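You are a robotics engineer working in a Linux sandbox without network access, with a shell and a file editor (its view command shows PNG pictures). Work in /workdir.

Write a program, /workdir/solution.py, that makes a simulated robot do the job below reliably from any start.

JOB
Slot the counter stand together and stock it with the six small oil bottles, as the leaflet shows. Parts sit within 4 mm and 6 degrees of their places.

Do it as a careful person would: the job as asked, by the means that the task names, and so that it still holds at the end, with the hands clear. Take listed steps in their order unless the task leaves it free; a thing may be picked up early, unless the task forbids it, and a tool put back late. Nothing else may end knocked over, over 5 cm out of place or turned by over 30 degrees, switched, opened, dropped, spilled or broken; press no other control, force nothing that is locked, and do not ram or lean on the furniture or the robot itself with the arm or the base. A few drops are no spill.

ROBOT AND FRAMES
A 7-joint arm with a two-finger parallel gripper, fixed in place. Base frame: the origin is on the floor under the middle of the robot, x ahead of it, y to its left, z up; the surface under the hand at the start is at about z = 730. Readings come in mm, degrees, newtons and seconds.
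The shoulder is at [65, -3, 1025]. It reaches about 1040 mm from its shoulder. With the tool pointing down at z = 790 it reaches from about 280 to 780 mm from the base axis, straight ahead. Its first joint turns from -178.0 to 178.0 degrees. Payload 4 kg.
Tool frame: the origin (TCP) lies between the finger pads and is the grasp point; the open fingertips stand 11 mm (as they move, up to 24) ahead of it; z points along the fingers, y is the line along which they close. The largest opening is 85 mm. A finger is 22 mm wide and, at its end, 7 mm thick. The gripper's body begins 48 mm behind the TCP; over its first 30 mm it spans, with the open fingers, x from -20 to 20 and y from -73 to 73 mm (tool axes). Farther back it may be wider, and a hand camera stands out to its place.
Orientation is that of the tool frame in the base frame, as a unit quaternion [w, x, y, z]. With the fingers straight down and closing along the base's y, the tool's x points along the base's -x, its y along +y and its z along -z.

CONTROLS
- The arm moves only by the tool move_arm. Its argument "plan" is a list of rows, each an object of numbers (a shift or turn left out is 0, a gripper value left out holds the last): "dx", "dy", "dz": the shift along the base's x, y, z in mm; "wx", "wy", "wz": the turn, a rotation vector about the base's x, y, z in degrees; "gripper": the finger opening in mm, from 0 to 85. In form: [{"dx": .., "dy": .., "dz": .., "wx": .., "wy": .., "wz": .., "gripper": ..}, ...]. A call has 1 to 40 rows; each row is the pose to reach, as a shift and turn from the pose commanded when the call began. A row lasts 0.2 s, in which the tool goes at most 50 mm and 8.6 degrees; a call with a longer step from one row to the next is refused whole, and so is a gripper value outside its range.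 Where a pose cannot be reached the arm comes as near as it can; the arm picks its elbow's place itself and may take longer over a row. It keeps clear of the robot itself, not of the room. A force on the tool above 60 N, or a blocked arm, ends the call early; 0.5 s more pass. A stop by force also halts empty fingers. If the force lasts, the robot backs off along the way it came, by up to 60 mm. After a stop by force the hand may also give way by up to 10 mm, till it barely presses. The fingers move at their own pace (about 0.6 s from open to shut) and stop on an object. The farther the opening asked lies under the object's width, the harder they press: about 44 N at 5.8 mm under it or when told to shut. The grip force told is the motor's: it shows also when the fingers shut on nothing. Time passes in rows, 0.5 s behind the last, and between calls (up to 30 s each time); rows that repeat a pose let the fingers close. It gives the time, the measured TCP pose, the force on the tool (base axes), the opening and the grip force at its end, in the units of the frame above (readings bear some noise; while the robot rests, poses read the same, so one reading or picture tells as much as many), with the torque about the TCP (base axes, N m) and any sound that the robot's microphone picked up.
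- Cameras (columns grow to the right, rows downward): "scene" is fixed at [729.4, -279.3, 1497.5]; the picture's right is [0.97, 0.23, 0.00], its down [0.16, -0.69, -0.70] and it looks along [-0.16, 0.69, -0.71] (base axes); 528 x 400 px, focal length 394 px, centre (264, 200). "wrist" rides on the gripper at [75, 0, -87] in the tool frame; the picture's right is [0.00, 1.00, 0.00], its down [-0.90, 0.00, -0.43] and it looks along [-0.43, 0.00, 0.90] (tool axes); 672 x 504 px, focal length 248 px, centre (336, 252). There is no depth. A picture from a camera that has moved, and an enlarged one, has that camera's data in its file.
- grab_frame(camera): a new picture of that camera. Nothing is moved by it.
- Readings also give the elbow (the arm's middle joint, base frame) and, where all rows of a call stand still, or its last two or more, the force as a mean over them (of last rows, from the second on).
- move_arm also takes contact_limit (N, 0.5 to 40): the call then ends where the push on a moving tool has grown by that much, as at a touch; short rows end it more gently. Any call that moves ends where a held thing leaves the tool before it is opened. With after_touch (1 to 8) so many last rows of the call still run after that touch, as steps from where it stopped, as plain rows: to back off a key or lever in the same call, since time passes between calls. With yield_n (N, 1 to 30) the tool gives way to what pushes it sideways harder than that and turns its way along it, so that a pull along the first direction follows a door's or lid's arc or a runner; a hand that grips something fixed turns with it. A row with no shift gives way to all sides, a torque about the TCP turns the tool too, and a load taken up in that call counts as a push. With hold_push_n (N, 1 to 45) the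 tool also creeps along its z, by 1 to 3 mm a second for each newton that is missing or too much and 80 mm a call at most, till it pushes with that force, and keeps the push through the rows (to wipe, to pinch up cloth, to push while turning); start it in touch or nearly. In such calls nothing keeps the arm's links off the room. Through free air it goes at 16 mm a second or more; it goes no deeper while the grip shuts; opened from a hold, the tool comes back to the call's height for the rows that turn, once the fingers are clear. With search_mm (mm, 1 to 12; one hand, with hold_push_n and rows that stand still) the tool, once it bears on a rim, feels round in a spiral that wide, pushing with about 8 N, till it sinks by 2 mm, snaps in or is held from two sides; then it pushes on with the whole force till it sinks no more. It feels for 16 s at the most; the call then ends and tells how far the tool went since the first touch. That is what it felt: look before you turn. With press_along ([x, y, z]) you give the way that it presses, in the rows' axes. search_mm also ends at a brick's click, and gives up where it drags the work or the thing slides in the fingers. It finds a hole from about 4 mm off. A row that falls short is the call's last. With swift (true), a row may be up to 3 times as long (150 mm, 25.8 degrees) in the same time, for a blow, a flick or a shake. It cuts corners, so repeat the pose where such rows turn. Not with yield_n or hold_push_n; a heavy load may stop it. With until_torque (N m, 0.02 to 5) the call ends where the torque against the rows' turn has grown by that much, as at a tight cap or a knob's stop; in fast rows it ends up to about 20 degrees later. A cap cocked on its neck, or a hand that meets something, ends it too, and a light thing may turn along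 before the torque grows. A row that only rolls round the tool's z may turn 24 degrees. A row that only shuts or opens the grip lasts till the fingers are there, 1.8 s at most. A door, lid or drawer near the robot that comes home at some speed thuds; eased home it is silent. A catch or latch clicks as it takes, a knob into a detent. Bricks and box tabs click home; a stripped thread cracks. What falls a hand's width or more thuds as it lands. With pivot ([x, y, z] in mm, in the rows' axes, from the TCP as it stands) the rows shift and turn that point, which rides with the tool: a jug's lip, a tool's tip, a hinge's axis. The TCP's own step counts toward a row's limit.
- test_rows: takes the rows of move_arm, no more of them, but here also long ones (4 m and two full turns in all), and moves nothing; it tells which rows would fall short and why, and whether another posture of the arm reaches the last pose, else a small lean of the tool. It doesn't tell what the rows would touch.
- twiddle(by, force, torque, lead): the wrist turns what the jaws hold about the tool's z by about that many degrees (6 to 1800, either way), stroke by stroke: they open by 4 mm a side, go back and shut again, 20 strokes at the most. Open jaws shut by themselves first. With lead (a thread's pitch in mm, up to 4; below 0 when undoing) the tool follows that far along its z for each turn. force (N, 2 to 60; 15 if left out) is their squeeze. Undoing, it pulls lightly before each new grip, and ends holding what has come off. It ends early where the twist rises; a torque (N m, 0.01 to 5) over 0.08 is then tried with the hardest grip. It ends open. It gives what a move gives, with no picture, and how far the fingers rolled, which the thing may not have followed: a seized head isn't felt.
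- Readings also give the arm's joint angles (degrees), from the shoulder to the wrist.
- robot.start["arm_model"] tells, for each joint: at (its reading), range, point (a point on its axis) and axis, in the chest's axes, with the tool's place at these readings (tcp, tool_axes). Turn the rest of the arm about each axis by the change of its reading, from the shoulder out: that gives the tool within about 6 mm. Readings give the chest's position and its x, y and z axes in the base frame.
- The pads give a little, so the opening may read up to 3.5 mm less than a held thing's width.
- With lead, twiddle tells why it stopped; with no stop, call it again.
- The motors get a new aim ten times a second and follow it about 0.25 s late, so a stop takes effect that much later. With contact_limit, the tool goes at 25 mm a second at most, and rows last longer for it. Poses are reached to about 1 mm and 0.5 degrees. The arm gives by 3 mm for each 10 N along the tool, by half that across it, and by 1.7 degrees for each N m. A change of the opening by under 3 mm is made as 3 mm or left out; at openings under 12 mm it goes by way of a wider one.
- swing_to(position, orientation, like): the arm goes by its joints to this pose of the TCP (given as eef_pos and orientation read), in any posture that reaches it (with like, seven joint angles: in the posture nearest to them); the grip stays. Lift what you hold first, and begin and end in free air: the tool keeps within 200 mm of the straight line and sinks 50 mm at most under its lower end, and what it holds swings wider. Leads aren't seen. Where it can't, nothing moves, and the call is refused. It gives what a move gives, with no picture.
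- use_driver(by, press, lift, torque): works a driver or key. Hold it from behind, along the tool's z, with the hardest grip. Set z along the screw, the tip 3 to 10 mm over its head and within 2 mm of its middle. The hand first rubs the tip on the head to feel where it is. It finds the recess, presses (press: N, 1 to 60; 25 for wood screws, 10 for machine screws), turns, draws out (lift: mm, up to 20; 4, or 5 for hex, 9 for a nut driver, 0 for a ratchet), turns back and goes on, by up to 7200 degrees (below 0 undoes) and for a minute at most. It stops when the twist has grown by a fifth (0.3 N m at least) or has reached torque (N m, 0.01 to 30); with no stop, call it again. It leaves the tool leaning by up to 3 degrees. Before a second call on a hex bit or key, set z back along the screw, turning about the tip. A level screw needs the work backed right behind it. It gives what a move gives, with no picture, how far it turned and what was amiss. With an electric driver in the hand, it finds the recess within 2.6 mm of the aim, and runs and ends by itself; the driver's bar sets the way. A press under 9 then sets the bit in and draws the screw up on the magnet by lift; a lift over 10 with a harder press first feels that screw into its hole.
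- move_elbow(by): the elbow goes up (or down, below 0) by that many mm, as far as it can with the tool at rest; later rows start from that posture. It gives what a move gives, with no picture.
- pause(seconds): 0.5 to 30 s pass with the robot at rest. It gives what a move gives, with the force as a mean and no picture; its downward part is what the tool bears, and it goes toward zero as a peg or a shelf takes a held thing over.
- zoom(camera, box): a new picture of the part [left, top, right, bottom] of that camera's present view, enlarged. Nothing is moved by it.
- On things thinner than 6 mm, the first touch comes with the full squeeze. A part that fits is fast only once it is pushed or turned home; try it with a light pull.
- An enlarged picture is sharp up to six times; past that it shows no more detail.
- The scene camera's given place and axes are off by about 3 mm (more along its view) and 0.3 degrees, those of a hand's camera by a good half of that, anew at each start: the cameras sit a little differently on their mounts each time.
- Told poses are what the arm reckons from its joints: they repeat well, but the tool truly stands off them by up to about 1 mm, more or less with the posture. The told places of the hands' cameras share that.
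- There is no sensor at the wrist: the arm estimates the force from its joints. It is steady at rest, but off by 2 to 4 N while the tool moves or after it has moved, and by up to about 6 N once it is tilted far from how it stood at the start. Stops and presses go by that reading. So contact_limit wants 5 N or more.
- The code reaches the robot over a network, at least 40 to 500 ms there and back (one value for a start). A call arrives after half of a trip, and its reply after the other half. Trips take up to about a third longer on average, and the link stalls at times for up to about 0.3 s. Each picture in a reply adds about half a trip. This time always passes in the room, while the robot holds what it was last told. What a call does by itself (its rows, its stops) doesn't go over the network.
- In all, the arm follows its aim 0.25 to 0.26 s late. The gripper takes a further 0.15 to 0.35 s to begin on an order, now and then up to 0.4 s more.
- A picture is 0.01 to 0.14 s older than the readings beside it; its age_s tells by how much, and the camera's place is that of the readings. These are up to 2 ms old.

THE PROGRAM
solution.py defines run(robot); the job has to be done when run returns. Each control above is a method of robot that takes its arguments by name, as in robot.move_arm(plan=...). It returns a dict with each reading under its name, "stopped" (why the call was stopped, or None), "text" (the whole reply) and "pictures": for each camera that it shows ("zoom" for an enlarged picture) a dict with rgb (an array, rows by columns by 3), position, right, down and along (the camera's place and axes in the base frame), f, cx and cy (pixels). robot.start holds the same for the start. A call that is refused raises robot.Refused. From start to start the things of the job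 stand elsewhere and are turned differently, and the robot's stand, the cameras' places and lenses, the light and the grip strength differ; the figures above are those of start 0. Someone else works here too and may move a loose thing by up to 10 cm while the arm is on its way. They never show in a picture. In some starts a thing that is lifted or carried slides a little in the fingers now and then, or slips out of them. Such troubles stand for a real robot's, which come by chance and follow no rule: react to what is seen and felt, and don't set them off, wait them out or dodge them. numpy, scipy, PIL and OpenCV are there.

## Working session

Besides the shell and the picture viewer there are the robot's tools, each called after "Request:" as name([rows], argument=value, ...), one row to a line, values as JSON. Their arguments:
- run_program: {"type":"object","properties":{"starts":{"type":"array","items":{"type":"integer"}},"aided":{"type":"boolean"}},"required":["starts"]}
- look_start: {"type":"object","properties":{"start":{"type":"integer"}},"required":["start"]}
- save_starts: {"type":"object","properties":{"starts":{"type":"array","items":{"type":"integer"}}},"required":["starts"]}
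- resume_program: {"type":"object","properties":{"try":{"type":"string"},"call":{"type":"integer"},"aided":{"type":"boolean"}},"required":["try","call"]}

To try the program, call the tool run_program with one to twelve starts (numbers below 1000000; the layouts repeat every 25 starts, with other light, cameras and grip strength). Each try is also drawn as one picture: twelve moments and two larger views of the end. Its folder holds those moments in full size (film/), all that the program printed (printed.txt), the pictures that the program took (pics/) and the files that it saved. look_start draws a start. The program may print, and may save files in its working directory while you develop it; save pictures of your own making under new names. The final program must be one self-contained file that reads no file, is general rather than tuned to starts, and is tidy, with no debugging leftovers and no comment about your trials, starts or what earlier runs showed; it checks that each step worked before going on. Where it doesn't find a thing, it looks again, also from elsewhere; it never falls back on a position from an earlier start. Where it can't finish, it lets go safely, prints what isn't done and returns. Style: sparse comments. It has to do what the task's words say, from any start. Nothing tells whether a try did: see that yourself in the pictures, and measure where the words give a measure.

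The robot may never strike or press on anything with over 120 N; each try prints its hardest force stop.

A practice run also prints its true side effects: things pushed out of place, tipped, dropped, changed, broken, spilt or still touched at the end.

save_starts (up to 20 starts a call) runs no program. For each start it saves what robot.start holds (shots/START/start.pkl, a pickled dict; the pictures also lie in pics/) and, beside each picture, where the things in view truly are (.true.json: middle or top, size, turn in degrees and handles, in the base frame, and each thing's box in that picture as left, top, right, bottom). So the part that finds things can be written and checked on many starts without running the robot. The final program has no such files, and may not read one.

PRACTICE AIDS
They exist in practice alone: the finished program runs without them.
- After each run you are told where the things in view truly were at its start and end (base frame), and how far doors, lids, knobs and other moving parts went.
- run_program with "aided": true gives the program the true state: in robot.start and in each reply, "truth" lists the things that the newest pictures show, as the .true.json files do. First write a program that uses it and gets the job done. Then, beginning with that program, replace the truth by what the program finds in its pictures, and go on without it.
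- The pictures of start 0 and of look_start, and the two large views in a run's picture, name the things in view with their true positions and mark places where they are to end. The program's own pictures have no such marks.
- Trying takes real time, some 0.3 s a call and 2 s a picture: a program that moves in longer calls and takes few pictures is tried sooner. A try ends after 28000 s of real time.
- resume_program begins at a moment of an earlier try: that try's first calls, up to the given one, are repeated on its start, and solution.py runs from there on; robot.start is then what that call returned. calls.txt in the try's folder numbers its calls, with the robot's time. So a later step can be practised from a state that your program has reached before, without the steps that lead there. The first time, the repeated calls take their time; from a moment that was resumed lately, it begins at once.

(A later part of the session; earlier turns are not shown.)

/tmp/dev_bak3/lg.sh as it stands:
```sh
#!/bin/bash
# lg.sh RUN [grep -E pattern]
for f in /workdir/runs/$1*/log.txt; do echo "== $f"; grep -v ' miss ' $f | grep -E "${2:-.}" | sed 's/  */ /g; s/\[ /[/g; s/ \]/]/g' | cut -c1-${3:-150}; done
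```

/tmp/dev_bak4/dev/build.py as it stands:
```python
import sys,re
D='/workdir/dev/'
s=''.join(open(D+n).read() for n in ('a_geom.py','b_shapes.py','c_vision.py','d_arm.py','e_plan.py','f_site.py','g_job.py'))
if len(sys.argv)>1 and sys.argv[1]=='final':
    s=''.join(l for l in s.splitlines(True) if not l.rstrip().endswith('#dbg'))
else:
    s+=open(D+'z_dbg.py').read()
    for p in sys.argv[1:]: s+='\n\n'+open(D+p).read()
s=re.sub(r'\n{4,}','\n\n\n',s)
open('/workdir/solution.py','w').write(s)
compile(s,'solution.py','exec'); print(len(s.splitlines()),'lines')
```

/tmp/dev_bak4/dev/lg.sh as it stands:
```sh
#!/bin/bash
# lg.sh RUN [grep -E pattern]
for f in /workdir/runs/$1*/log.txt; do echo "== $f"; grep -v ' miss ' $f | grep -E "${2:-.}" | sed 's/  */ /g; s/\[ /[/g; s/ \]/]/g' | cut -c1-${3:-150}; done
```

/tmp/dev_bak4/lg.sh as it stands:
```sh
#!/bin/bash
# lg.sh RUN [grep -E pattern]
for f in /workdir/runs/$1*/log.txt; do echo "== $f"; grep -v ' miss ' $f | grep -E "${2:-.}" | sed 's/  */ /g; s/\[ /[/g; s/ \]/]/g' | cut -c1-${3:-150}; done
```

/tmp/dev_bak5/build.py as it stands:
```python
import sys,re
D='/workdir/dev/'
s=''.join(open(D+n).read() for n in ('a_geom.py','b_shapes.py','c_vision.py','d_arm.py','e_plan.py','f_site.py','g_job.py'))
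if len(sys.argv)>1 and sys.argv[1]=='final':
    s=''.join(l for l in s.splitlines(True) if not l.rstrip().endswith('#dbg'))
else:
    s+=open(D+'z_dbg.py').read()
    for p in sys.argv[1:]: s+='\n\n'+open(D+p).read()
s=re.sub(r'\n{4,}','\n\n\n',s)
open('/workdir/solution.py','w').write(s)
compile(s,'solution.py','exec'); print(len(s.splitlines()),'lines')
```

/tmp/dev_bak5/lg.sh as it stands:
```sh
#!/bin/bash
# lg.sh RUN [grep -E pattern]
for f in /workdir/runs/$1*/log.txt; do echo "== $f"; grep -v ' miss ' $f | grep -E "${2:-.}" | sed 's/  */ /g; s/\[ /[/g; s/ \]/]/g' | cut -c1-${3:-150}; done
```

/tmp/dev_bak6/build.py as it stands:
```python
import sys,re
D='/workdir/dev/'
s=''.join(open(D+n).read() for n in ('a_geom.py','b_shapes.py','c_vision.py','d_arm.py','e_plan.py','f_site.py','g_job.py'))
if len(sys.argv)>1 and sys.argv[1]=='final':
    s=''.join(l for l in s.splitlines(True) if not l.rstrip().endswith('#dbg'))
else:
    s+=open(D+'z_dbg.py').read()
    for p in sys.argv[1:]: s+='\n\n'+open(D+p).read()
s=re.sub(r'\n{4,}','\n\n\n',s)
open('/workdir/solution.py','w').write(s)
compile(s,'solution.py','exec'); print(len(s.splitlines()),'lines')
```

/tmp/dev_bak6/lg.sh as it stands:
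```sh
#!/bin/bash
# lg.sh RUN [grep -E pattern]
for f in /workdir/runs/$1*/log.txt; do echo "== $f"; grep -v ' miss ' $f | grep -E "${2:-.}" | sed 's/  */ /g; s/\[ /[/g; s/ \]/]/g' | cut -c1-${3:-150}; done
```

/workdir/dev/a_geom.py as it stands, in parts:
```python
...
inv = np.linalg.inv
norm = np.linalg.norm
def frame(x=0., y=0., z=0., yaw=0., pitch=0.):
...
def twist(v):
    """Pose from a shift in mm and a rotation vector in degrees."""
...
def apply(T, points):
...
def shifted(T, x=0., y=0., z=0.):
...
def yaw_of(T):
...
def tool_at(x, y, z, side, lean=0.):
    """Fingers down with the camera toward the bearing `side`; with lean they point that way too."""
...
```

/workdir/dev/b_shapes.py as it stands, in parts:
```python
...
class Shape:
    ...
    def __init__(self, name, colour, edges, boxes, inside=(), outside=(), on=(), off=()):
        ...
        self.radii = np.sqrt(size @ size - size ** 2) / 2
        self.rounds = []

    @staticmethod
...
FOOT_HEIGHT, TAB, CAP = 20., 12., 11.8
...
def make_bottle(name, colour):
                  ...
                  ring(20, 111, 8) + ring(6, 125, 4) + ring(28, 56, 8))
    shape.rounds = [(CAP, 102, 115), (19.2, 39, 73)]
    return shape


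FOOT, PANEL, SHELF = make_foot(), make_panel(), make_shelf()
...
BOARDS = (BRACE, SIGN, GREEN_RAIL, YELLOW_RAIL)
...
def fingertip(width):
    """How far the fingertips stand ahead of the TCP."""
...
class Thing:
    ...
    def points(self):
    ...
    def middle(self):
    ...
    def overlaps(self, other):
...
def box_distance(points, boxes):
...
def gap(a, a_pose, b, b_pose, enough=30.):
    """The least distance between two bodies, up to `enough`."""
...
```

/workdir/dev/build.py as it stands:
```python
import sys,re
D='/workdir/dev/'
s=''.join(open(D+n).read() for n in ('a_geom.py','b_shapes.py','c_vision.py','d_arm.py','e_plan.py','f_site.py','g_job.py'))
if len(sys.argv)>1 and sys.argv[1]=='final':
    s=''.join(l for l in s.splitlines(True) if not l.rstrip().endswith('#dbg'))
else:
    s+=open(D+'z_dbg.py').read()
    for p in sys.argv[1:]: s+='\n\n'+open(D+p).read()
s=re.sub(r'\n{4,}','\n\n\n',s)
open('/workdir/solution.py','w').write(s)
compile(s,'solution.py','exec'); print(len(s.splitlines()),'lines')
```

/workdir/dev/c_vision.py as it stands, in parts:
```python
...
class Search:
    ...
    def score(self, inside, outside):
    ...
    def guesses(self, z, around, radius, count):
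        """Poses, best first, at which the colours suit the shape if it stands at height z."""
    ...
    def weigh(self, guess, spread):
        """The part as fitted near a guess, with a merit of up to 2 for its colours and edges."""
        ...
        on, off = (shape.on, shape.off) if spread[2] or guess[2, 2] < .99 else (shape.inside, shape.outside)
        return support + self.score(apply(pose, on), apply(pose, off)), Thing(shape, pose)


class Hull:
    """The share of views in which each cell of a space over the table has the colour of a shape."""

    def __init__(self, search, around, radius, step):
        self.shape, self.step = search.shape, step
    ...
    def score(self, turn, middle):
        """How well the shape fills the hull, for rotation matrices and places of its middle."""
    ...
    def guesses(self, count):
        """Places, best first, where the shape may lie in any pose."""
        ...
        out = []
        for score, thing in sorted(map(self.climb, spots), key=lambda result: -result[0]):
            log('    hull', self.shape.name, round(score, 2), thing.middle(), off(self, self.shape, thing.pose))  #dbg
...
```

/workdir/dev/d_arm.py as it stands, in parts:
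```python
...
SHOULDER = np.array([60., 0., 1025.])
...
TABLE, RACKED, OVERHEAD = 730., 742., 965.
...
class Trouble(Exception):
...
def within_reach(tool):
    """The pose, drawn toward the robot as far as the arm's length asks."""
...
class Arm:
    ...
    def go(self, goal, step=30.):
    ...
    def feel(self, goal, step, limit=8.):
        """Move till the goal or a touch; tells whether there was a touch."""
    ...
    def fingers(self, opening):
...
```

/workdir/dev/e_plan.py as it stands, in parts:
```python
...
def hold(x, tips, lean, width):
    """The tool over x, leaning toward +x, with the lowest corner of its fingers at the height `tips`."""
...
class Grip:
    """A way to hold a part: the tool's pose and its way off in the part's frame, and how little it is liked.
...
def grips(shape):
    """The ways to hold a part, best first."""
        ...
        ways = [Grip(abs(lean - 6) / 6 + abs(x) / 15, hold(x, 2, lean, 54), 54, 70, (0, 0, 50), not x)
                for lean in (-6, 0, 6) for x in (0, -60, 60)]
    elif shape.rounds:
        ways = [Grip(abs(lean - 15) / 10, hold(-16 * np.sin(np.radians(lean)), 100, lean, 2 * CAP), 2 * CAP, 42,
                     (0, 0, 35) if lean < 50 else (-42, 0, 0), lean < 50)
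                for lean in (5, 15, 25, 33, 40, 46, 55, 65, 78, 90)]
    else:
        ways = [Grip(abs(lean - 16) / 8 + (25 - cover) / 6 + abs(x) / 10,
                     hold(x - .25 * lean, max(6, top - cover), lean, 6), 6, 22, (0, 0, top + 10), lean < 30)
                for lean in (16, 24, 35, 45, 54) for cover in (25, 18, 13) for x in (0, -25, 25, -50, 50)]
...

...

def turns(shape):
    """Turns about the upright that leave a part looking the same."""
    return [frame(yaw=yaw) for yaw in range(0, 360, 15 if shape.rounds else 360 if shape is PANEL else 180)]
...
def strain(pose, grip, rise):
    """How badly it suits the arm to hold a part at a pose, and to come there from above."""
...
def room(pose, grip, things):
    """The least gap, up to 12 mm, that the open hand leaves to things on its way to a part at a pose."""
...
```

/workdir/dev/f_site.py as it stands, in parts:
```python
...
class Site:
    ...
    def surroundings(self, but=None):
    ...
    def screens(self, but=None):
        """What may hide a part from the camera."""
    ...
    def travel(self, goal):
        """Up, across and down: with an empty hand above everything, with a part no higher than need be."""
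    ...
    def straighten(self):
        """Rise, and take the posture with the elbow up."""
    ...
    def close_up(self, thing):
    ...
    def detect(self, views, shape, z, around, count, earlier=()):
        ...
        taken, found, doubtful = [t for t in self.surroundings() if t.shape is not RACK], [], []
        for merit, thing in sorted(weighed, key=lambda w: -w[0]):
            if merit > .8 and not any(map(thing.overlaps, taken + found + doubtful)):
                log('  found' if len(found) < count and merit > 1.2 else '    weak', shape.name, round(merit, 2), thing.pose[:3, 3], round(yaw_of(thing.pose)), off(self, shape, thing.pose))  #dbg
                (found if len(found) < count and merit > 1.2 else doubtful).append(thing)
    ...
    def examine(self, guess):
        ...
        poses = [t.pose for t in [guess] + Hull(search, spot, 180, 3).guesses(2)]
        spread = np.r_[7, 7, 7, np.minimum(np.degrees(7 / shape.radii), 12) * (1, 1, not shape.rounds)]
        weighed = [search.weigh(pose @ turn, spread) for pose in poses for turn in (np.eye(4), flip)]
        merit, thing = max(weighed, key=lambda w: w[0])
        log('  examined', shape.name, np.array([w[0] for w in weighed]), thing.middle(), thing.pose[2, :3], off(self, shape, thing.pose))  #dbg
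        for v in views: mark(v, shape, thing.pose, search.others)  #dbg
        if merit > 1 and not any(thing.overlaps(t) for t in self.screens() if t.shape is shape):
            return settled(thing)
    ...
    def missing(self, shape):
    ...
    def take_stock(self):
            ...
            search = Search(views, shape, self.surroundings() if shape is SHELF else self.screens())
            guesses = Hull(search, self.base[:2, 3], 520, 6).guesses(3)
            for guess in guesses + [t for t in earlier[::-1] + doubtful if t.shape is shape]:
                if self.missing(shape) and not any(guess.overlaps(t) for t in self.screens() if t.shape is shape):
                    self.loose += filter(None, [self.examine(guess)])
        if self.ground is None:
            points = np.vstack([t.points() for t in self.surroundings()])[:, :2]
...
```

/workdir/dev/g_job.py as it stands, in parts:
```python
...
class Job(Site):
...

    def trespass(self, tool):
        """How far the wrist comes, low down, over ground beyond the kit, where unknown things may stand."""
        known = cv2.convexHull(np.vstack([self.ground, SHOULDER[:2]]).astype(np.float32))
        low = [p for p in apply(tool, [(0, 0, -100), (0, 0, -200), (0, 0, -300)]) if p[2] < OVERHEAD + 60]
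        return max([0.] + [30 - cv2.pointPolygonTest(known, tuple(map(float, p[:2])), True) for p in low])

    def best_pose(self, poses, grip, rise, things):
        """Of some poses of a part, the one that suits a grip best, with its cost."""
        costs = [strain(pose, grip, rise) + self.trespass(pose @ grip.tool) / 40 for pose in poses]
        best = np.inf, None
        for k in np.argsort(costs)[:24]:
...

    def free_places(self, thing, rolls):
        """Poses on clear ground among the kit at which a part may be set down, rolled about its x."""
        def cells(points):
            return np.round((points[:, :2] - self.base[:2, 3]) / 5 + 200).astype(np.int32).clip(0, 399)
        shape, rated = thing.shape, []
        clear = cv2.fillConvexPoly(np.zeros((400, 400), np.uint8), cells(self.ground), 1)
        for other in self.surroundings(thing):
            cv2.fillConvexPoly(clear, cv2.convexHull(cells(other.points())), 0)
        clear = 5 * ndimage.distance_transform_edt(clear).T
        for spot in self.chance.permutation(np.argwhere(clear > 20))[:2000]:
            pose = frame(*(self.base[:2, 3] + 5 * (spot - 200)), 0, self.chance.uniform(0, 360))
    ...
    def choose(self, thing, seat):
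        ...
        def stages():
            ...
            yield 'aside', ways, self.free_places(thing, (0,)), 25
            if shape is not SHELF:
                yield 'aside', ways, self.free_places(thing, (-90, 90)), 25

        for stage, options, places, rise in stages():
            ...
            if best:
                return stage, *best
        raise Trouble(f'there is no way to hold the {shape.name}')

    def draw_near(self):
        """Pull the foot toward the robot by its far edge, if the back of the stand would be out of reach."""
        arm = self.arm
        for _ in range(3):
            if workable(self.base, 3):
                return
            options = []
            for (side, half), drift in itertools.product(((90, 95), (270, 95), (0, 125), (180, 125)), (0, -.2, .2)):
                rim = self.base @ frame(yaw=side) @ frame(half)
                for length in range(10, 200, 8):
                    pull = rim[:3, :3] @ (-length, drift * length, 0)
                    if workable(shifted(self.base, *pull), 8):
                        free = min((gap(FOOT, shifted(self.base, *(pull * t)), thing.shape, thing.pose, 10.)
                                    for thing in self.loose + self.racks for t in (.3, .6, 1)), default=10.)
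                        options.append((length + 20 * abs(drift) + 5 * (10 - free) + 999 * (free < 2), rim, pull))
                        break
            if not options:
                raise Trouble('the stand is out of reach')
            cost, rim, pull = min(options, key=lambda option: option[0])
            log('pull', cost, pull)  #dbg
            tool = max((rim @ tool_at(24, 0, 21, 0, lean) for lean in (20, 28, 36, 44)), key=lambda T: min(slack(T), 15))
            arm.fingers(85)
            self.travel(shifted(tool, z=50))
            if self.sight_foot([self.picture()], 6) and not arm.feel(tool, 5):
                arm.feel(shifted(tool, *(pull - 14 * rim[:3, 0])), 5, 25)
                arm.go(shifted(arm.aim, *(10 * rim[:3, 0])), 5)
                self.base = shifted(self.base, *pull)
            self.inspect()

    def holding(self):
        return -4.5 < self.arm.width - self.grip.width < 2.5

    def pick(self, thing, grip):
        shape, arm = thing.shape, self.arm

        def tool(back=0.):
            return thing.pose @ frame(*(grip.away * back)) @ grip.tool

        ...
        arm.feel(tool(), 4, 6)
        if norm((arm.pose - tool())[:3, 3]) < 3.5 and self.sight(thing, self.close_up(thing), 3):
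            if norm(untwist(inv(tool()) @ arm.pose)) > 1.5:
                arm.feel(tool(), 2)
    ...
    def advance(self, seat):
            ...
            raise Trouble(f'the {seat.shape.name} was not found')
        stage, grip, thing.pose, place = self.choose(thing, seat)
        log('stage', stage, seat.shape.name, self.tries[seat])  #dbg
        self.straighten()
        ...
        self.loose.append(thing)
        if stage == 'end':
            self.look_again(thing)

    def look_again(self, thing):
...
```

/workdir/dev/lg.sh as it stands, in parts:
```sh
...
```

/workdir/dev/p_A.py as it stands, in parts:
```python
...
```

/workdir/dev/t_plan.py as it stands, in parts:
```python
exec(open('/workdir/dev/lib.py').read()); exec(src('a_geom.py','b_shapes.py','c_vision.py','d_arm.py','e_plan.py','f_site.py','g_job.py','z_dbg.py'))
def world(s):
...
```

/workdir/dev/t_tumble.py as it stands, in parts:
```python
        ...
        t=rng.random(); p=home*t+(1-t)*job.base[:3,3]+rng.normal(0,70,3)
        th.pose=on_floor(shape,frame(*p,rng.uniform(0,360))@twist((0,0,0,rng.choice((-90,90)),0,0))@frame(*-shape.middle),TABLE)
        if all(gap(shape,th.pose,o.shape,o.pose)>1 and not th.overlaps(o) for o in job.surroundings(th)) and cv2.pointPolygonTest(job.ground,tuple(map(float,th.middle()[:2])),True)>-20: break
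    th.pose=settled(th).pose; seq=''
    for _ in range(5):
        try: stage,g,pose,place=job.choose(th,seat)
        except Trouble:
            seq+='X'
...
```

```bash
cd /workdir; cp -r dev /tmp/dev_bak7; python - <<'E'
import re
def sub(f,a,b):
    s=open('dev/'+f).read(); assert s.count(a)==1,(f,a,s.count(a)); open('dev/'+f,'w').write(s.replace(a,b))
sub('g_job.py',"""        if norm((arm.pose - tool())[:3, 3]) < 3.5 and self.sight(thing, self.close_up(thing), 3):
""","""        if norm((arm.pose - tool())[:3, 3]) < 3.5 and (self.sight(thing, self.close_up(thing), 3) or not grip.firm):
""")
sub('f_site.py',"""            if merit > .8 and not any(map(thing.overlaps, taken + found + doubtful)):
""","""            merit += .25 * any(norm(thing.middle() - t.middle()) < 3 for t in earlier)
            if merit > .8 and not any(map(thing.overlaps, taken + found + doubtful)):
""")
sub('f_site.py',"""        spread = np.r_[7, 7, 7, np.minimum(np.degrees(7 / shape.radii), 12) * (1, 1, not shape.rounds)]
        weighed = [search.weigh(pose @ turn, spread) for pose in poses for turn in (np.eye(4), flip)]
        merit, thing = max(weighed, key=lambda w: w[0])
""","""        weighed = [search.weigh(pose @ turn, shape.leeway) for pose in poses for turn in (np.eye(4), flip)]
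        if shape in BOARDS:
            weighed += [search.weigh(t.pose @ frame(x), shape.leeway) for _, t in ranked(weighed)[:2] for x in (-12, 12)]
        merit, thing = ranked(weighed)[0]
""")
sub('f_site.py',"if merit > 1 and not any(thing","if merit > .82 and not any(thing")
sub('f_site.py',"for merit, thing in sorted(weighed, key=lambda w: -w[0]):","for merit, thing in ranked(weighed):")
sub('f_site.py',"""            guesses = Hull(search, self.base[:2, 3], 520, 6).guesses(3)
            for guess in guesses + [t for t in earlier[::-1] + doubtful if t.shape is shape]:
                if self.missing(shape) and not any(guess.overlaps(t) for t in self.screens() if t.shape is shape):
                    self.loose += filter(None, [self.examine(guess)])
""","""            guesses = Hull(search, self.base[:2, 3], 520, 6).guesses(4) + earlier + doubtful
            seen = []
            for _, guess in ranked([search.weigh(t.pose, shape.leeway) for t in guesses if t.shape is shape])[:5]:
                log('    guess', round(_, 2), guess.middle(), off(self, shape, guess.pose))  #dbg
                if self.missing(shape) and not any(guess.overlaps(t) for t in seen + self.screens() if t.shape is shape):
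                    seen.append(guess)
                    self.loose += filter(None, [self.examine(guess)])
""")
sub('b_shapes.py',"""        self.rounds = []
""","""        self.leeway = np.r_[7, 7, 7, np.minimum(np.degrees(7 / self.radii), 12)]
        self.rounds = []
""")
sub('b_shapes.py',"""    shape.rounds = [(CAP, 102, 115), (19.2, 39, 73)]
""","""    shape.rounds, shape.leeway[5] = [(CAP, 102, 115), (19.2, 39, 73)], 0
""")
sub('c_vision.py',"""        return support + self.score(apply(pose, on), apply(pose, off)), Thing(shape, pose)

""","""        return support + self.score(apply(pose, on), apply(pose, off)), Thing(shape, pose)


def ranked(rated):
    return sorted(rated, key=lambda pair: -pair[0])

""")
sub('c_vision.py',"sorted(map(self.climb, spots), key=lambda result: -result[0])","ranked(map(self.climb, spots))")
E
dev/lg.sh 032_start28 'examined shelf' | head -1;  python dev/vw.py 032_start28 4 0.55 114 115 116 117
```

```text
== /workdir/runs/032_start28/log.txt
```

View /tmp/m.png

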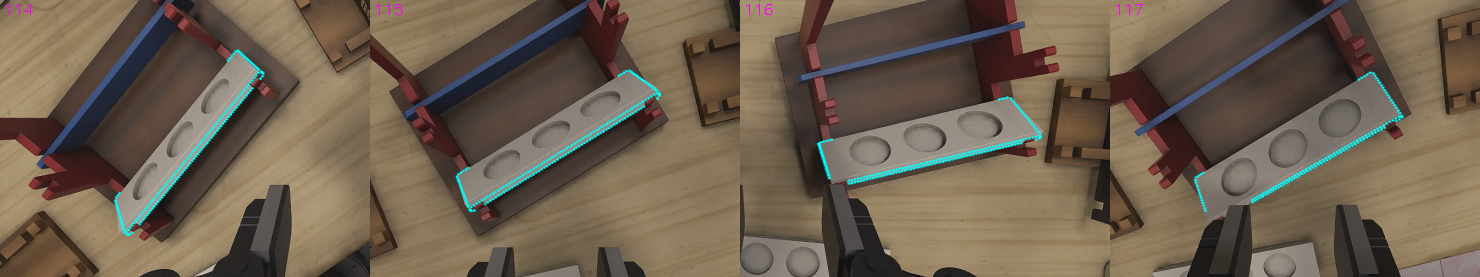

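```bash
cd /workdir; cat > /tmp/sub.py <<'E'
def sub(f,a,b):
    s=open('/workdir/dev/'+f).read(); assert s.count(a)==1,(f,a,s.count(a)); open('/workdir/dev/'+f,'w').write(s.replace(a,b))
E
python - <<'E'
exec(open('/tmp/sub.py').read())
sub('f_site.py',"""        merit, thing = ranked(weighed)[0]
""","""        merit, thing = max(weighed, key=lambda w: w[0] + .1 * (shape is SHELF) * np.sign(w[1].pose[2, 2]))
""")
sub('e_plan.py',"""                for lean in (-6, 0, 6) for x in (0, -60, 60)]
""","""                for lean in (-6, 0, 6) for x in (0, -60, 60)]
        for x, lean, side in itertools.product((0, -45, 45, -80, 80), (0, 20, 35, 48), (0, 180)):
            cost, turn = 2 + lean / 20 + abs(x) / 40, frame(x, yaw=side)
            ways.append(Grip(cost, turn @ hold(0, 2 if lean else 6, lean, 54), 54, 66, (0, 0, 50)))
            turn = turn @ twist((0, 0, 6, 90, 0, 0))
            ways.append(Grip(cost + 1, turn @ hold(0, 10, lean, 12), 12, 30, apply(turn, (0, 0, 45)) - turn[:3, 3]))
""")
sub('e_plan.py',"""                for lean in (5, 15, 25, 33, 40, 46, 55, 65, 78, 90)]
""","""                for lean in (5, 15, 25, 33, 40, 46, 55, 65, 78, 90)]
        ways += [Grip(5 + abs(lean - 60) / 30, tool_at(0, 0, 55, 0, lean) @ frame(z=-14), 38.4, 54, (-45, 0, 0))
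                 for lean in (45, 60, 75, 90, 105, 120, 135)]
""")
sub('e_plan.py',"""def turns(shape):
""","""def drags(thing):
    \"\"\"Ways to draw a lying part along with shut fingers, each with the bearings that it may go in.

    They press on its top; a bottle, which rolls, is also raked from behind.
    \"\"\"
    shape, pose, ways = thing.shape, thing.pose, []
    spot = apply(pose, (25, 0, 55) if shape is PANEL else shape.middle)
    top = max(z for z in range(60) if box_distance(apply(inv(pose), [spot + (0, 0, z)]), shape.boxes) <= 0)
    axis = yaw_of(pose @ frame(pitch=90))
    for side, lean in itertools.product(range(0, 360, 30), (0, 20, 35, 48)):
        a, level = np.radians(lean), inv(pose) @ frame(*spot, axis + side)
        corner = (11 * np.cos(a) - fingertip(0) * np.sin(a)) * (lean > 0)
        away = pose[2, :3] * 40
        ways.append((Grip(0, level @ hold(corner, top, lean, 0), 0, 0, away),
                     axis + np.arange(0, 360, 180 if shape.rounds else 20), 12))
        if shape.rounds and side % 180 == 90:
            ways.append((Grip(0, level @ hold(corner + (24 if lean else 35), .36 * lean - 8, lean, 0), 0, 0, away),
                         [axis + side + 180], 0))
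    return ways


def turns(shape):
""")
sub('g_job.py',"""    def free_places(self, thing, rolls):
        \"\"\"Poses on clear ground among the kit at which a part may be set down, rolled about its x.\"\"\"
        def cells(points):
            return np.round((points[:, :2] - self.base[:2, 3]) / 5 + 200).astype(np.int32).clip(0, 399)
        shape, rated = thing.shape, []
        clear = cv2.fillConvexPoly(np.zeros((400, 400), np.uint8), cells(self.ground), 1)
        for other in self.surroundings(thing):
            cv2.fillConvexPoly(clear, cv2.convexHull(cells(other.points())), 0)
        clear = 5 * ndimage.distance_transform_edt(clear).T
""","""    def free_places(self, thing, rolls):
        \"\"\"Poses on clear ground among the kit at which a part may be set down, rolled about its x.\"\"\"
        def cells(points):
            return np.round((points[:, :2] - self.base[:2, 3]) / 5 + 200).astype(np.int32).clip(0, 399)
        shape, rated = thing.shape, []
        clear = cv2.fillConvexPoly(np.zeros((400, 400), np.uint8), cells(self.ground), 1)
        for other in self.surroundings(thing):
            cv2.fillConvexPoly(clear, cv2.convexHull(cells(other.points())), 0)
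        clear = 5 * ndimage.distance_transform_edt(clear).T
""")
sub('g_job.py',"""            if shape is not SHELF:
                yield 'aside', ways, self.free_places(thing, (-90, 90)), 25
""","""            yield 'aside', ways, self.free_places(thing, (-50, 50) if shape is SHELF else (-90, 90)), 25
""")
sub('g_job.py',"""                return stage, *best
        raise Trouble(f'there is no way to hold the {shape.name}')
""","""                return stage, *best

    def plan_drag(self, thing):
        \"\"\"How to draw a part to where it can be gripped, or else at least toward the robot.\"\"\"
        shape, others, options = thing.shape, self.surroundings(thing), []
        near = [(t, min(gap(shape, thing.pose, t.shape, t.pose), 5) - 1) for t in others]

        @functools.lru_cache(None)
        def outcome(angle, length):
            pull = apply(frame(yaw=angle), (length, 0, 0))
            if length > 15 and any(gap(shape, shifted(thing.pose, *(pull * s / length)), t.shape, t.pose, 5) < least
                                   for s in range(5, length + 1, 10) for t, least in near):
                return np.inf, pull
            end = Thing(shape, shifted(thing.pose, *pull))
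            free = min(gap(shape, end.pose, t.shape, t.pose, 40) for t in others)
            return (abs(norm(end.middle()[:2] - SHOULDER[:2]) - 480) / 4 + self.trespass(end.middle()[None]) - free
                    + 30 * self.chance.random()), pull

        for grip, angles, press in drags(thing):
            cost = strain(thing.pose, grip, 25)
            if cost < np.inf and room(thing.pose, grip, others) > 1.2:
                for angle, length in itertools.product(angles, (15, 45, 75, 105, 145)):
                    worth, pull = outcome(angle, length)
                    options.append((worth + 5 * cost, grip, pull, press))
        best, judged = None, set()
        for cost, grip, pull, press in sorted(options, key=lambda option: option[0]):
            way = [shifted(thing.pose, *(pull * t)) for t in (.25, .5, .75, 1)]
            if cost < np.inf and tuple(pull) not in judged and all(self.best_pose([T], grip, 25, others)[1] is not None
                                                                   for T in way):
                judged.add(tuple(pull))
                best = best or (grip, pull, press)
                if self.plan(Thing(shape, way[-1]), grips(shape), None, 0, others):
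                    return grip, pull, press
        if not best:
            raise Trouble(f'there is no way to hold the {shape.name}')
        return best

    def drag(self, thing):
        arm, (grip, pull, press) = self.arm, self.plan_drag(thing)
        log('stage drag', thing.shape.name, pull, press, 'lean', round(np.degrees(np.arccos(-(thing.pose @ grip.tool)[2, 2]))))  #dbg
        self.straighten()
        arm.fingers(0)
        tool = thing.pose @ grip.tool
        self.travel(within_reach(shifted(tool, z=30)))
        if arm.feel(shifted(tool, z=-press), 2.5, 6) == bool(press):
            log('  touched', arm.pose[:3, 3] - tool[:3, 3], arm.force)  #dbg
            arm.go(shifted(arm.aim, z=-press / 5))
            log('  pressed', arm.force)  #dbg
            arm.feel(shifted(arm.aim, *pull), 3, 20)
            log('  dragged', arm.pose[:3, 3] - tool[:3, 3], arm.force)  #dbg
            thing.pose = shifted(thing.pose, *(arm.pose - tool)[:2, 3])
        arm.go(shifted(arm.aim, z=30), 9)
        self.look_again(thing)
""")
sub('g_job.py',"""    def trespass(self, tool):
        \"\"\"How far the wrist comes, low down, over ground beyond the kit, where unknown things may stand.\"\"\"
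        known = cv2.convexHull(np.vstack([self.ground, SHOULDER[:2]]).astype(np.float32))
        low = [p for p in apply(tool, [(0, 0, -100), (0, 0, -200), (0, 0, -300)]) if p[2] < OVERHEAD + 60]
        return max([0.] + [30 - cv2.pointPolygonTest(known, tuple(map(float, p[:2])), True) for p in low])
""","""    def trespass(self, points):
        \"\"\"How far points come, low down, over ground beyond the kit, where unknown things may stand.\"\"\"
        known = cv2.convexHull(np.vstack([self.ground, SHOULDER[:2]]).astype(np.float32))
        low = [p for p in points if p[2] < OVERHEAD + 60]
        return max([0.] + [30 - cv2.pointPolygonTest(known, tuple(map(float, p[:2])), True) for p in low])
""")
sub('g_job.py',"""        costs = [strain(pose, grip, rise) + self.trespass(pose @ grip.tool) / 40 for pose in poses]
""","""        wrist = apply(grip.tool, [(0, 0, -100), (0, 0, -200), (0, 0, -300)])
        costs = [strain(pose, grip, rise) + self.trespass(apply(pose, wrist)) / 40 for pose in poses]
""")
sub('g_job.py',"""        stage, grip, thing.pose, place = self.choose(thing, seat)
""","""        choice = self.choose(thing, seat)
        if not choice:
            return self.drag(thing)
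        stage, grip, thing.pose, place = choice
""")
sub('g_job.py',"""        if stage == 'end':
            self.look_again(thing)
""","""        if thing.pose[2, 2] < .99:
            self.look_again(thing)
""")
sub('t_tumble.py',"""        try: stage,g,pose,place=job.choose(th,seat)
""","""        try:
            ch=job.choose(th,seat)
            if not ch:
                g,pull,press=job.plan_drag(th); th.pose=shifted(th.pose,*pull); seq+='D' if press else 'R'; continue
            stage,g,pose,place=ch
""")
sub('t_tumble.py',"for _ in range(5):","for _ in range(7):")
sub('t_tumble.py',"rng.choice((-90,90))","rng.choice((-90,90))*(shape is not SHELF)")
E
(python dev/t_tumble.py 7 3 > /tmp/tt_7.txt 2>&1 &); python dev/t_tumble.py 13 3 > /tmp/tt_13.txt 2>&1; paste /tmp/tt_7.txt /tmp/tt_13.txt
```

```text
0 a12S a13S a11S 2	0 e9a11S Df8e8a12S e6a11S 6
1 a8S Da12S a11S 3	1 e7a9S X f9f6f4e5a10S 4
2 a9S DDa14S Da14S 4	2 e8a6S e6a6S e7a6S 3
3 a9S Da8S a9S 3	3 e7a7S e8a7S e5a7S 4
4 a6S a7S a13S 2	4 DDDDDDD De8a3S DDDDDDD 67
5 RDa13S a10S a16S 4	5 DDDDDDD e6a6S DDDDDDD 65
6 a7S a12S DDDRDDR 5	6 e8a10S e8a10S e6a6S 3
7 a11S DDDDDDR a13S 6	7 e7a9S e8a9S e6a9S 3
8 a7S a12S a14S 1	8 e9a6S DDe6a5S DDe8a10S 14
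9 DDDDDDD a10S Ra15S 7	9 e7a10S e6a7S e6a4S 3
10 a10S a9S a10S 2	10 e4a11S e4a9S e6a9S 3
11 a11S a8S a10S 2	11 e5a5S e5a9S e6a5S 3
Counter({'S': 33, 'R': 2, 'D': 1})	Counter({'S': 31, 'D': 4, 'X': 1})
```

```bash
cd /workdir; echo 'DROPS, LAST, GIVE_UP, SEED, RANGE = [5, 6, 7, 9, 10, 12, 13], 99, 7, 0, (0, 1)' > dev/p_A.py; python dev/build.py p_drop.py p_A.py
```

```text
2040 lines
```

Request:
run_program(starts=[27,29,31,33], aided=true)

```text
start 27: the program ran to its end; ended at 2702 s after 1366 calls; force stops 0; side effects: none; picture: runs/033_start27/film.png
truly, at the start (base frame, mm): stand foot middle [499.0, 319.0, 740.0], turned -55.0 degrees; side panel middle [376.0, 518.0, 845.0], turned -39.0 degrees; side panel middle [637.0, 141.0, 845.0], turned -47.0 degrees; cross brace middle [343.0, 545.0, 760.0], turned 51.0 degrees; yellow price rail middle [311.0, 571.0, 756.0], turned 51.0 degrees; green price rail middle [694.0, 79.0, 756.0], turned 43.0 degrees; sign board middle [666.0, 110.0, 769.0], turned 43.0 degrees; bottle shelf middle [288.0, 273.0, 736.0], turned -48.0 degrees; small palm oil bottle middle [214.0, 586.0, 788.0], turned -122.0 degrees; small palm oil bottle middle [171.0, 491.0, 788.0], turned 156.0 degrees; small palm oil bottle middle [242.0, 429.0, 788.0], turned -142.0 degrees; bottle shelf middle [458.0, 118.0, 736.0], turned -39.0 degrees; small coconut oil bottle middle [664.0, -16.0, 788.0], turned -39.0 degrees; small coconut oil bottle middle [573.0, -33.0, 788.0], turned -1.0 degrees; small coconut oil bottle middle [864.0, 186.0, 788.0], turned -93.0 degrees; board holder middle [666.0, 110.0, 742.0], turned -47.0 degrees
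truly, at the end (base frame, mm): stand foot middle [523.0, 334.0, 740.0], turned -64.0 degrees; side panel middle [481.0, 420.0, 841.0], turned -64.0 degrees; side panel middle [564.0, 249.0, 841.0], turned -64.0 degrees; cross brace middle [558.0, 352.0, 787.0], turned 116.0 degrees; yellow price rail middle [453.0, 300.0, 796.0], turned -64.0 degrees; green price rail middle [523.0, 335.0, 839.0], turned -64.0 degrees; sign board middle [593.0, 368.0, 946.0], turned 116.0 degrees; bottle shelf middle [558.0, 352.0, 812.0], turned 116.0 degrees; small palm oil bottle middle [513.0, 266.0, 828.0], turned 178.0 degrees; small palm oil bottle middle [488.0, 317.0, 828.0], turned 76.0 degrees; small palm oil bottle middle [463.0, 369.0, 828.0], turned -178.0 degrees; bottle shelf middle [488.0, 317.0, 770.0], turned 116.0 degrees; small coconut oil bottle middle [582.0, 300.0, 871.0], turned 134.0 degrees; small coconut oil bottle middle [558.0, 350.0, 870.0], turned 55.0 degrees; small coconut oil bottle middle [533.0, 402.0, 870.0], turned -76.0 degrees; board holder middle [666.0, 110.0, 742.0], turned -47.0 degrees
["[62|305] TROUBLE dropped ('green rail', array([542.52, 262.5 , 939.11]))", "[102|477] TROUBLE dropped ('yellow rail', array([398.59, 358.49, 849.12]))", '[122|543] TROUBLE the yellow rail was not found None', "[147|644] TROUBLE dropped ('green bottle', array([496.48, 386.39, 914.46]))", "[173|763] TROUBLE dropped ('green bottle', array([612.54, 137.98, 883.35]))", "[215|988] TROUBLE dropped ('yellow bottle', array([262.63, 418.76, 824.66]))"] 14 done
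views 304 time 2701.6 cpu 211

start 29: the program did not end by itself; ended at 1870 s after 990 calls; force stops 0; side effects: none; picture: runs/033_start29/film.png
truly, at the start (base frame, mm): stand foot middle [599.0, 266.0, 740.0], turned -137.0 degrees; side panel middle [462.0, 429.0, 845.0], turned -27.0 degrees; side panel middle [731.0, 159.0, 845.0], turned -52.0 degrees; cross brace middle [425.0, 449.0, 760.0], turned 63.0 degrees; yellow price rail middle [388.0, 468.0, 756.0], turned 63.0 degrees; green price rail middle [783.0, 93.0, 756.0], turned 38.0 degrees; sign board middle [757.0, 126.0, 769.0], turned 38.0 degrees; bottle shelf middle [340.0, 274.0, 736.0], turned -46.0 degrees; small palm oil bottle middle [212.0, 414.0, 788.0], turned -150.0 degrees; small palm oil bottle middle [130.0, 422.0, 788.0], turned -30.0 degrees; small palm oil bottle middle [337.0, 614.0, 788.0], turned 58.0 degrees; bottle shelf middle [529.0, 38.0, 736.0], turned -55.0 degrees; small coconut oil bottle middle [664.0, -75.0, 788.0], turned 4.0 degrees; small coconut oil bottle middle [955.0, 192.0, 788.0], turned 159.0 degrees; small coconut oil bottle middle [896.0, 58.0, 788.0], turned 172.0 degrees; pan rest middle [134.0, 516.0, 807.0], turned -135.0 degrees
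truly, at the end (base frame, mm): stand foot middle [600.0, 266.0, 740.0], turned -137.0 degrees; side panel middle [670.0, 331.0, 841.0], turned -137.0 degrees; side panel middle [531.0, 202.0, 841.0], turned -137.0 degrees; cross brace middle [627.0, 238.0, 786.0], turned 43.0 degrees; yellow price rail middle [547.0, 324.0, 796.0], turned 43.0 degrees; green price rail middle [600.0, 267.0, 838.0], turned 43.0 degrees; sign board middle [757.0, 126.0, 769.0], turned 38.0 degrees; bottle shelf middle [574.0, 295.0, 770.0], turned 43.0 degrees; small palm oil bottle middle [574.0, 295.0, 828.0], turned 163.0 degrees; small palm oil bottle middle [459.0, 297.0, 787.0], turned -97.0 degrees; small palm oil bottle middle [617.0, 334.0, 828.0], turned 15.0 degrees; bottle shelf middle [627.0, 238.0, 812.0], turned 43.0 degrees; small coconut oil bottle middle [628.0, 238.0, 870.0], turned 62.0 degrees; small coconut oil bottle middle [669.0, 278.0, 870.0], turned -179.0 degrees; small coconut oil bottle middle [586.0, 199.0, 870.0], turned -155.0 degrees; board holder middle [425.0, 449.0, 742.0], turned -27.0 degrees

start 31: the program did not end by itself; ended at 2771 s after 1445 calls; force stops 0; side effects: none; picture: runs/033_start31/film.png
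truly, at the start (base frame, mm): stand foot middle [502.0, 337.0, 740.0], turned -50.0 degrees; side panel middle [352.0, 458.0, 845.0], turned -40.0 degrees; side panel middle [621.0, 145.0, 845.0], turned -44.0 degrees; cross brace middle [320.0, 486.0, 760.0], turned 50.0 degrees; yellow price rail middle [288.0, 513.0, 756.0], turned 50.0 degrees; green price rail middle [682.0, 86.0, 756.0], turned 46.0 degrees; sign board middle [652.0, 115.0, 769.0], turned 46.0 degrees; bottle shelf middle [283.0, 289.0, 736.0], turned -40.0 degrees; small palm oil bottle middle [179.0, 640.0, 788.0], turned 96.0 degrees; small palm oil bottle middle [142.0, 406.0, 788.0], turned -166.0 degrees; small palm oil bottle middle [169.0, 476.0, 788.0], turned -80.0 degrees; bottle shelf middle [459.0, 111.0, 736.0], turned -42.0 degrees; small coconut oil bottle middle [821.0, 229.0, 788.0], turned 119.0 degrees; small coconut oil bottle middle [741.0, 346.0, 788.0], turned 96.0 degrees; small coconut oil bottle middle [775.0, 59.0, 788.0], turned 158.0 degrees; board holder middle [320.0, 486.0, 742.0], turned -40.0 degrees
truly, at the end (base frame, mm): stand foot middle [495.0, 343.0, 740.0], turned -49.0 degrees; side panel middle [433.0, 414.0, 842.0], turned -49.0 degrees; side panel middle [558.0, 270.0, 842.0], turned -49.0 degrees; cross brace middle [525.0, 368.0, 786.0], turned -49.0 degrees; yellow price rail middle [437.0, 291.0, 798.0], turned -49.0 degrees; green price rail middle [495.0, 342.0, 838.0], turned 131.0 degrees; sign board middle [593.0, 342.0, 863.0], turned -128.0 degrees; bottle shelf middle [466.0, 317.0, 770.0], turned 131.0 degrees; small palm oil bottle middle [503.0, 274.0, 828.0], turned 49.0 degrees; small palm oil bottle middle [466.0, 317.0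, 828.0], turned 130.0 degrees; small palm oil bottle middle [428.0, 359.0, 828.0], turned -116.0 degrees; bottle shelf middle [525.0, 368.0, 812.0], turned -49.0 degrees; small coconut oil bottle middle [524.0, 367.0, 870.0], turned 145.0 degrees; small coconut oil bottle middle [487.0, 411.0, 870.0], turned 113.0 degrees; small coconut oil bottle middle [562.0, 325.0, 870.0], turned 77.0 degrees; board holder middle [653.0, 115.0, 742.0], turned -46.0 degrees

start 33: the program ran to its end; ended at 4281 s after 2088 calls; force stops 0; side effects: none; picture: runs/033_start33/film.png
truly, at the start (base frame, mm): stand foot middle [581.0, 236.0, 740.0], turned -42.0 degrees; side panel middle [368.0, 350.0, 845.0], turned -40.0 degrees; side panel middle [653.0, 72.0, 845.0], turned -48.0 degrees; cross brace middle [336.0, 377.0, 760.0], turned 50.0 degrees; yellow price rail middle [304.0, 404.0, 756.0], turned 50.0 degrees; green price rail middle [709.0, 10.0, 756.0], turned 42.0 degrees; sign board middle [681.0, 41.0, 769.0], turned 42.0 degrees; bottle shelf middle [331.0, 161.0, 736.0], turned -37.0 degrees; small palm oil bottle middle [156.0, 388.0, 788.0], turned 10.0 degrees; small palm oil bottle middle [487.0, 430.0, 788.0], turned 109.0 degrees; small palm oil bottle middle [207.0, 499.0, 788.0], turned 101.0 degrees; bottle shelf middle [520.0, -23.0, 736.0], turned -46.0 degrees; small coconut oil bottle middle [718.0, -82.0, 788.0], turned -137.0 degrees; small coconut oil bottle middle [859.0, 84.0, 788.0], turned -33.0 degrees; small coconut oil bottle middle [828.0, 182.0, 788.0], turned -121.0 degrees; board holder middle [681.0, 41.0, 742.0], turned -48.0 degrees
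truly, at the end (base frame, mm): stand foot middle [503.0, 303.0, 740.0], turned -39.0 degrees; side panel middle [428.0, 362.0, 841.0], turned -39.0 degrees; side panel middle [577.0, 243.0, 841.0], turned -38.0 degrees; cross brace middle [527.0, 333.0, 786.0], turned -39.0 degrees; yellow price rail middle [453.0, 242.0, 802.0], turned -39.0 degrees; green price rail middle [503.0, 302.0, 839.0], turned -39.0 degrees; sign board middle [582.0, 147.0, 733.0], turned 51.0 degrees; bottle shelf middle [478.0, 272.0, 770.0], turned -39.0 degrees; small palm oil bottle middle [479.0, 272.0, 828.0], turned -88.0 degrees; small palm oil bottle middle [434.0, 308.0, 828.0], turned 98.0 degrees; small palm oil bottle middle [522.0, 237.0, 828.0], turned 70.0 degrees; bottle shelf middle [527.0, 333.0, 812.0], turned -39.0 degrees; small coconut oil bottle middle [719.0, -83.0, 788.0], turned -137.0 degrees; small coconut oil bottle middle [526.0, 333.0, 870.0], turned 4.0 degrees; small coconut oil bottle middle [815.0, 133.0, 749.0], turned -60.0 degrees; pan rest middle [98.0, 480.0, 807.0], turned -135.0 degrees
gave up green bottle
gave up green bottle
gave up sign board
Stopped: the stand was not found again
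['[52|252] TROUBLE the shelf is not where it was None', "[74|341] TROUBLE dropped ('green rail', array([696.65,  29.49, 834.  ]))", "[123|554] TROUBLE dropped ('yellow rail', array([458.74, 245.58, 893.52]))", "[162|728] TROUBLE dropped ('green bottle', array([827.14, 182.39, 917.85]))", "[261|1320] TROUBLE dropped ('yellow bottle', array([485.71, 430.3 , 831.76]))", "[285|1434] TROUBLE dropped ('yellow bottle', array([493.52, 255.83, 966.64]))"] 11 done
views 449 time 4281.0 cpu 313
```

```bash
cd /workdir; ls runs/033_start29 runs/033_start31; tail -n 12 runs/033_start29/printed.txt runs/033_start31/printed.txt | cut -c1-220; tail -n 3 runs/033_start29/calls.txt runs/033_start31/calls.txt | cut -c1-200; free -m
```

```text
runs/033_start29:
calls.txt
film
film.png
pics
printed.txt
solution.py

runs/033_start31:
calls.txt
film
film.png
pics
printed.txt
solution.py
==> runs/033_start29/printed.txt <==

==> runs/033_start31/printed.txt <==
==> runs/033_start29/calls.txt <==
988 1868.5 s move_arm
989 1869.6 s pause
990 1869.7 s zoom

==> runs/033_start31/calls.txt <==
1443 2769.1 s move_arm
1444 2770.3 s pause
1445 2770.5 s grab_frame
               total        used        free      shared  buff/cache   available
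Mem:            3984         288        3786          13          68        3696
Swap:              0           0           0
```

```bash
cd /workdir; dev/lg.sh 033_start27 'X DROP|X LIES|X GIVE|TROUBLE|stage (drag|end|aside|lodged)|examined|touched|pressed|dragged|AMISS' 150 | cut -c1-150
```

```text
== /workdir/runs/033_start27/log.txt
[62|305] X DROP green rail 14 18 [542.52 262.5 939.11]
[62|305] TROUBLE dropped ('green rail', array([542.52, 262.5 , 939.11]))
[62|308] X LIES green price rail [586.0, 276.0, 821.0] 96.0 90 in stand [85. 48. 91.]
[75|350] examined green rail [1.69 1.35 1.69 1.36 0.15 0.26 1. 1.03 1. 1.03] [584.99 274.6 821.28] [-0. -1. 0.01] err [1.3 0.3 -1.1] tilt 90
[78|359] stage end green rail 2
[87|400] examined green rail [1.59 1.52 1.11 1.09 0.05 0.04 1.52 1.41 1.39 1.38] [382.02 463.21 847.53] [-0.93 -0.37 0.] err [-0.5 0.1 -1.2] tilt 90
[87|400] stage aside green rail 3
[102|477] X DROP yellow rail 14 19 [398.59 358.49 849.12]
[102|477] TROUBLE dropped ('yellow rail', array([398.59, 358.49, 849.12]))
[115|522] examined yellow rail [0.54 0.43 0.52 0.6 0.54 0.58 0.48 0.48] [398.72 358.05 791.62] [-0.14 -0.44 0.89] err [1.1 0.2 -1.5] tilt 0
[119|534] examined yellow rail [0.1 0.13 0.59 0.53 0.55 0.52 0.44 0.47] [389.1 358.89 811.99] [-0.01 0.69 -0.73] err [-2.2 -8.1 22.6] tilt 0
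[122|543] TROUBLE the yellow rail was not found None
[135|585] examined yellow rail [0.96 0.88 0.61 0.6 0.67 0.71 0.7 0.7] [398.46 357.94 790.55] [0.01 -0. 1.] err [-0.9 0.8 -0.5] tilt 0
[147|644] X DROP green bottle 18 19 [496.48 386.39 914.46]
[147|644] TROUBLE dropped ('green bottle', array([496.48, 386.39, 914.46]))
[160|689] examined green bottle [0.89 1.19 0.77 0.12 0.47 0.33] [496.68 386.1 870.58] [-0. 0. 1.] err [-0.1 0.9 -0.6] tilt 0
[163|698] stage lodged green bottle 2
[173|763] X DROP green bottle 8 16 [612.54 137.98 883.35]
[173|763] TROUBLE dropped ('green bottle', array([612.54, 137.98, 883.35]))
[173|766] X LIES small coconut oil bottle [673.0, 249.0, 749.0] -63.0 90 in stand [157. 104. 19.]
[186|808] examined green bottle [1.26 0.8 1.36 0.78 0.55 0.2] [672.91 247.63 749.15] [-0.41 -0.91 -0.06] err [-1. 0.6 0.7] tilt 90
[189|817] stage drag green bottle [66.56 34.56 0.] 12 lean 20
[189|824] touched [-0.08 -0.19 0.13] [0.8 0.9 3.1]
[189|825] pressed [1. 0.2 4.7]
[189|826] dragged [66.72 34.91 -2.27] [-0.7 -0.7 3.]
[193|843] examined green bottle [0.92 0.32 1.36 0.76 0.39 0.14] [728.1 287.78 749.51] [0.37 0.92 -0.08] err [0.9 -0.9 0.5] tilt 90
[193|843] stage drag green bottle [-13.26 -7.01 0.] 12 lean 20
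[193|850] touched [1.11 -0.03 -0.72] [-0.6 0.2 3.4]
[193|851] pressed [0.2 0. 5.5]
[193|852] dragged [-11.99 -6.43 -0.92] [2.9 0.1 5.7]
[197|869] examined green bottle [1.26 0.75 1.29 0.76 0.41 0.03] [714.46 280.71 748.74] [-0.36 -0.93 -0.06] err [-1.4 0.2 0.2] tilt 90
[197|869] stage drag green bottle [21.04 -39.78 0.] 0 lean 0
[197|876] touched [-0.4 -0.36 -0.44] [0.1 -1.5 1.]
[197|877] pressed [0.2 -1.6 0.9]
[197|878] dragged [20.7 -40.06 -0.74] [0.9 1.4 0.8]
[201|895] examined green bottle [1.26 0.75 1.27 0.75 0.46 0.21] [729.74 243.88 748.66] [0.4 0.92 -0.06] err [1. -0. 0.6] tilt 90
[201|895] stage drag green bottle [-97.69 -38.49 0.] 12 lean 20
[201|902] touched [0.7 -0.01 0.42] [-0.5 -2.3 3.7]
[201|903] pressed [0.4 -1.9 5.8]
[201|904] dragged [-96.6 -37.71 0.02] [2.2 -0.8 5.8]
[205|921] examined green bottle [1.21 0.68 1.24 0.7 0.58 0.19] [632.84 206.25 748.67] [-0.4 -0.92 -0.01] err [-1.1 0.1 -0.5] tilt 90
[205|921] stage aside green bottle 6
[215|988] X DROP yellow bottle 2 11 [262.63 418.76 824.66]
[215|988] TROUBLE dropped ('yellow bottle', array([262.63, 418.76, 824.66]))
[235|1090] X DROP yellow bottle 8 20 [323.77 454.27 861.44]
[235|1090] TROUBLE dropped ('yellow bottle', array([323.77, 454.27, 861.44]))
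[251|1165] X DROP sign board 17 18 [562.34 361.15 1009.11]
[251|1165] TROUBLE dropped ('sign board', array([562.34, 361.15, 1009.11]))
[264|1210] examined sign board [0.9 0.82 0.53 0.46 0.26 0.04 0.68 0.64 0.62 0.62] [562.2 362.12 951.9] [-0.06 -0. 1.] err [-12.7 -23.6 -4.7] tilt 3
[268|1226] TROUBLE the sign board is not where it was None
[281|1268] examined sign board [0.32 0.3 0.09 0.02 0.04 0.13 0.37 0.26 0.26 0.28] [256.72 203.86 752.34] [-0.02 0.19 0.98] err [114.3 380.9 128.5] til
[285|1280] examined sign board [0.08 0.08 0.82 0.87 0.64 0.65 0.64 0.62] [589.06 363.77 947.35] [-0.01 0.05 1.] err [-1.6 -8.1 1.] tilt 2
[297|1328] stage lodged sign board 4
```

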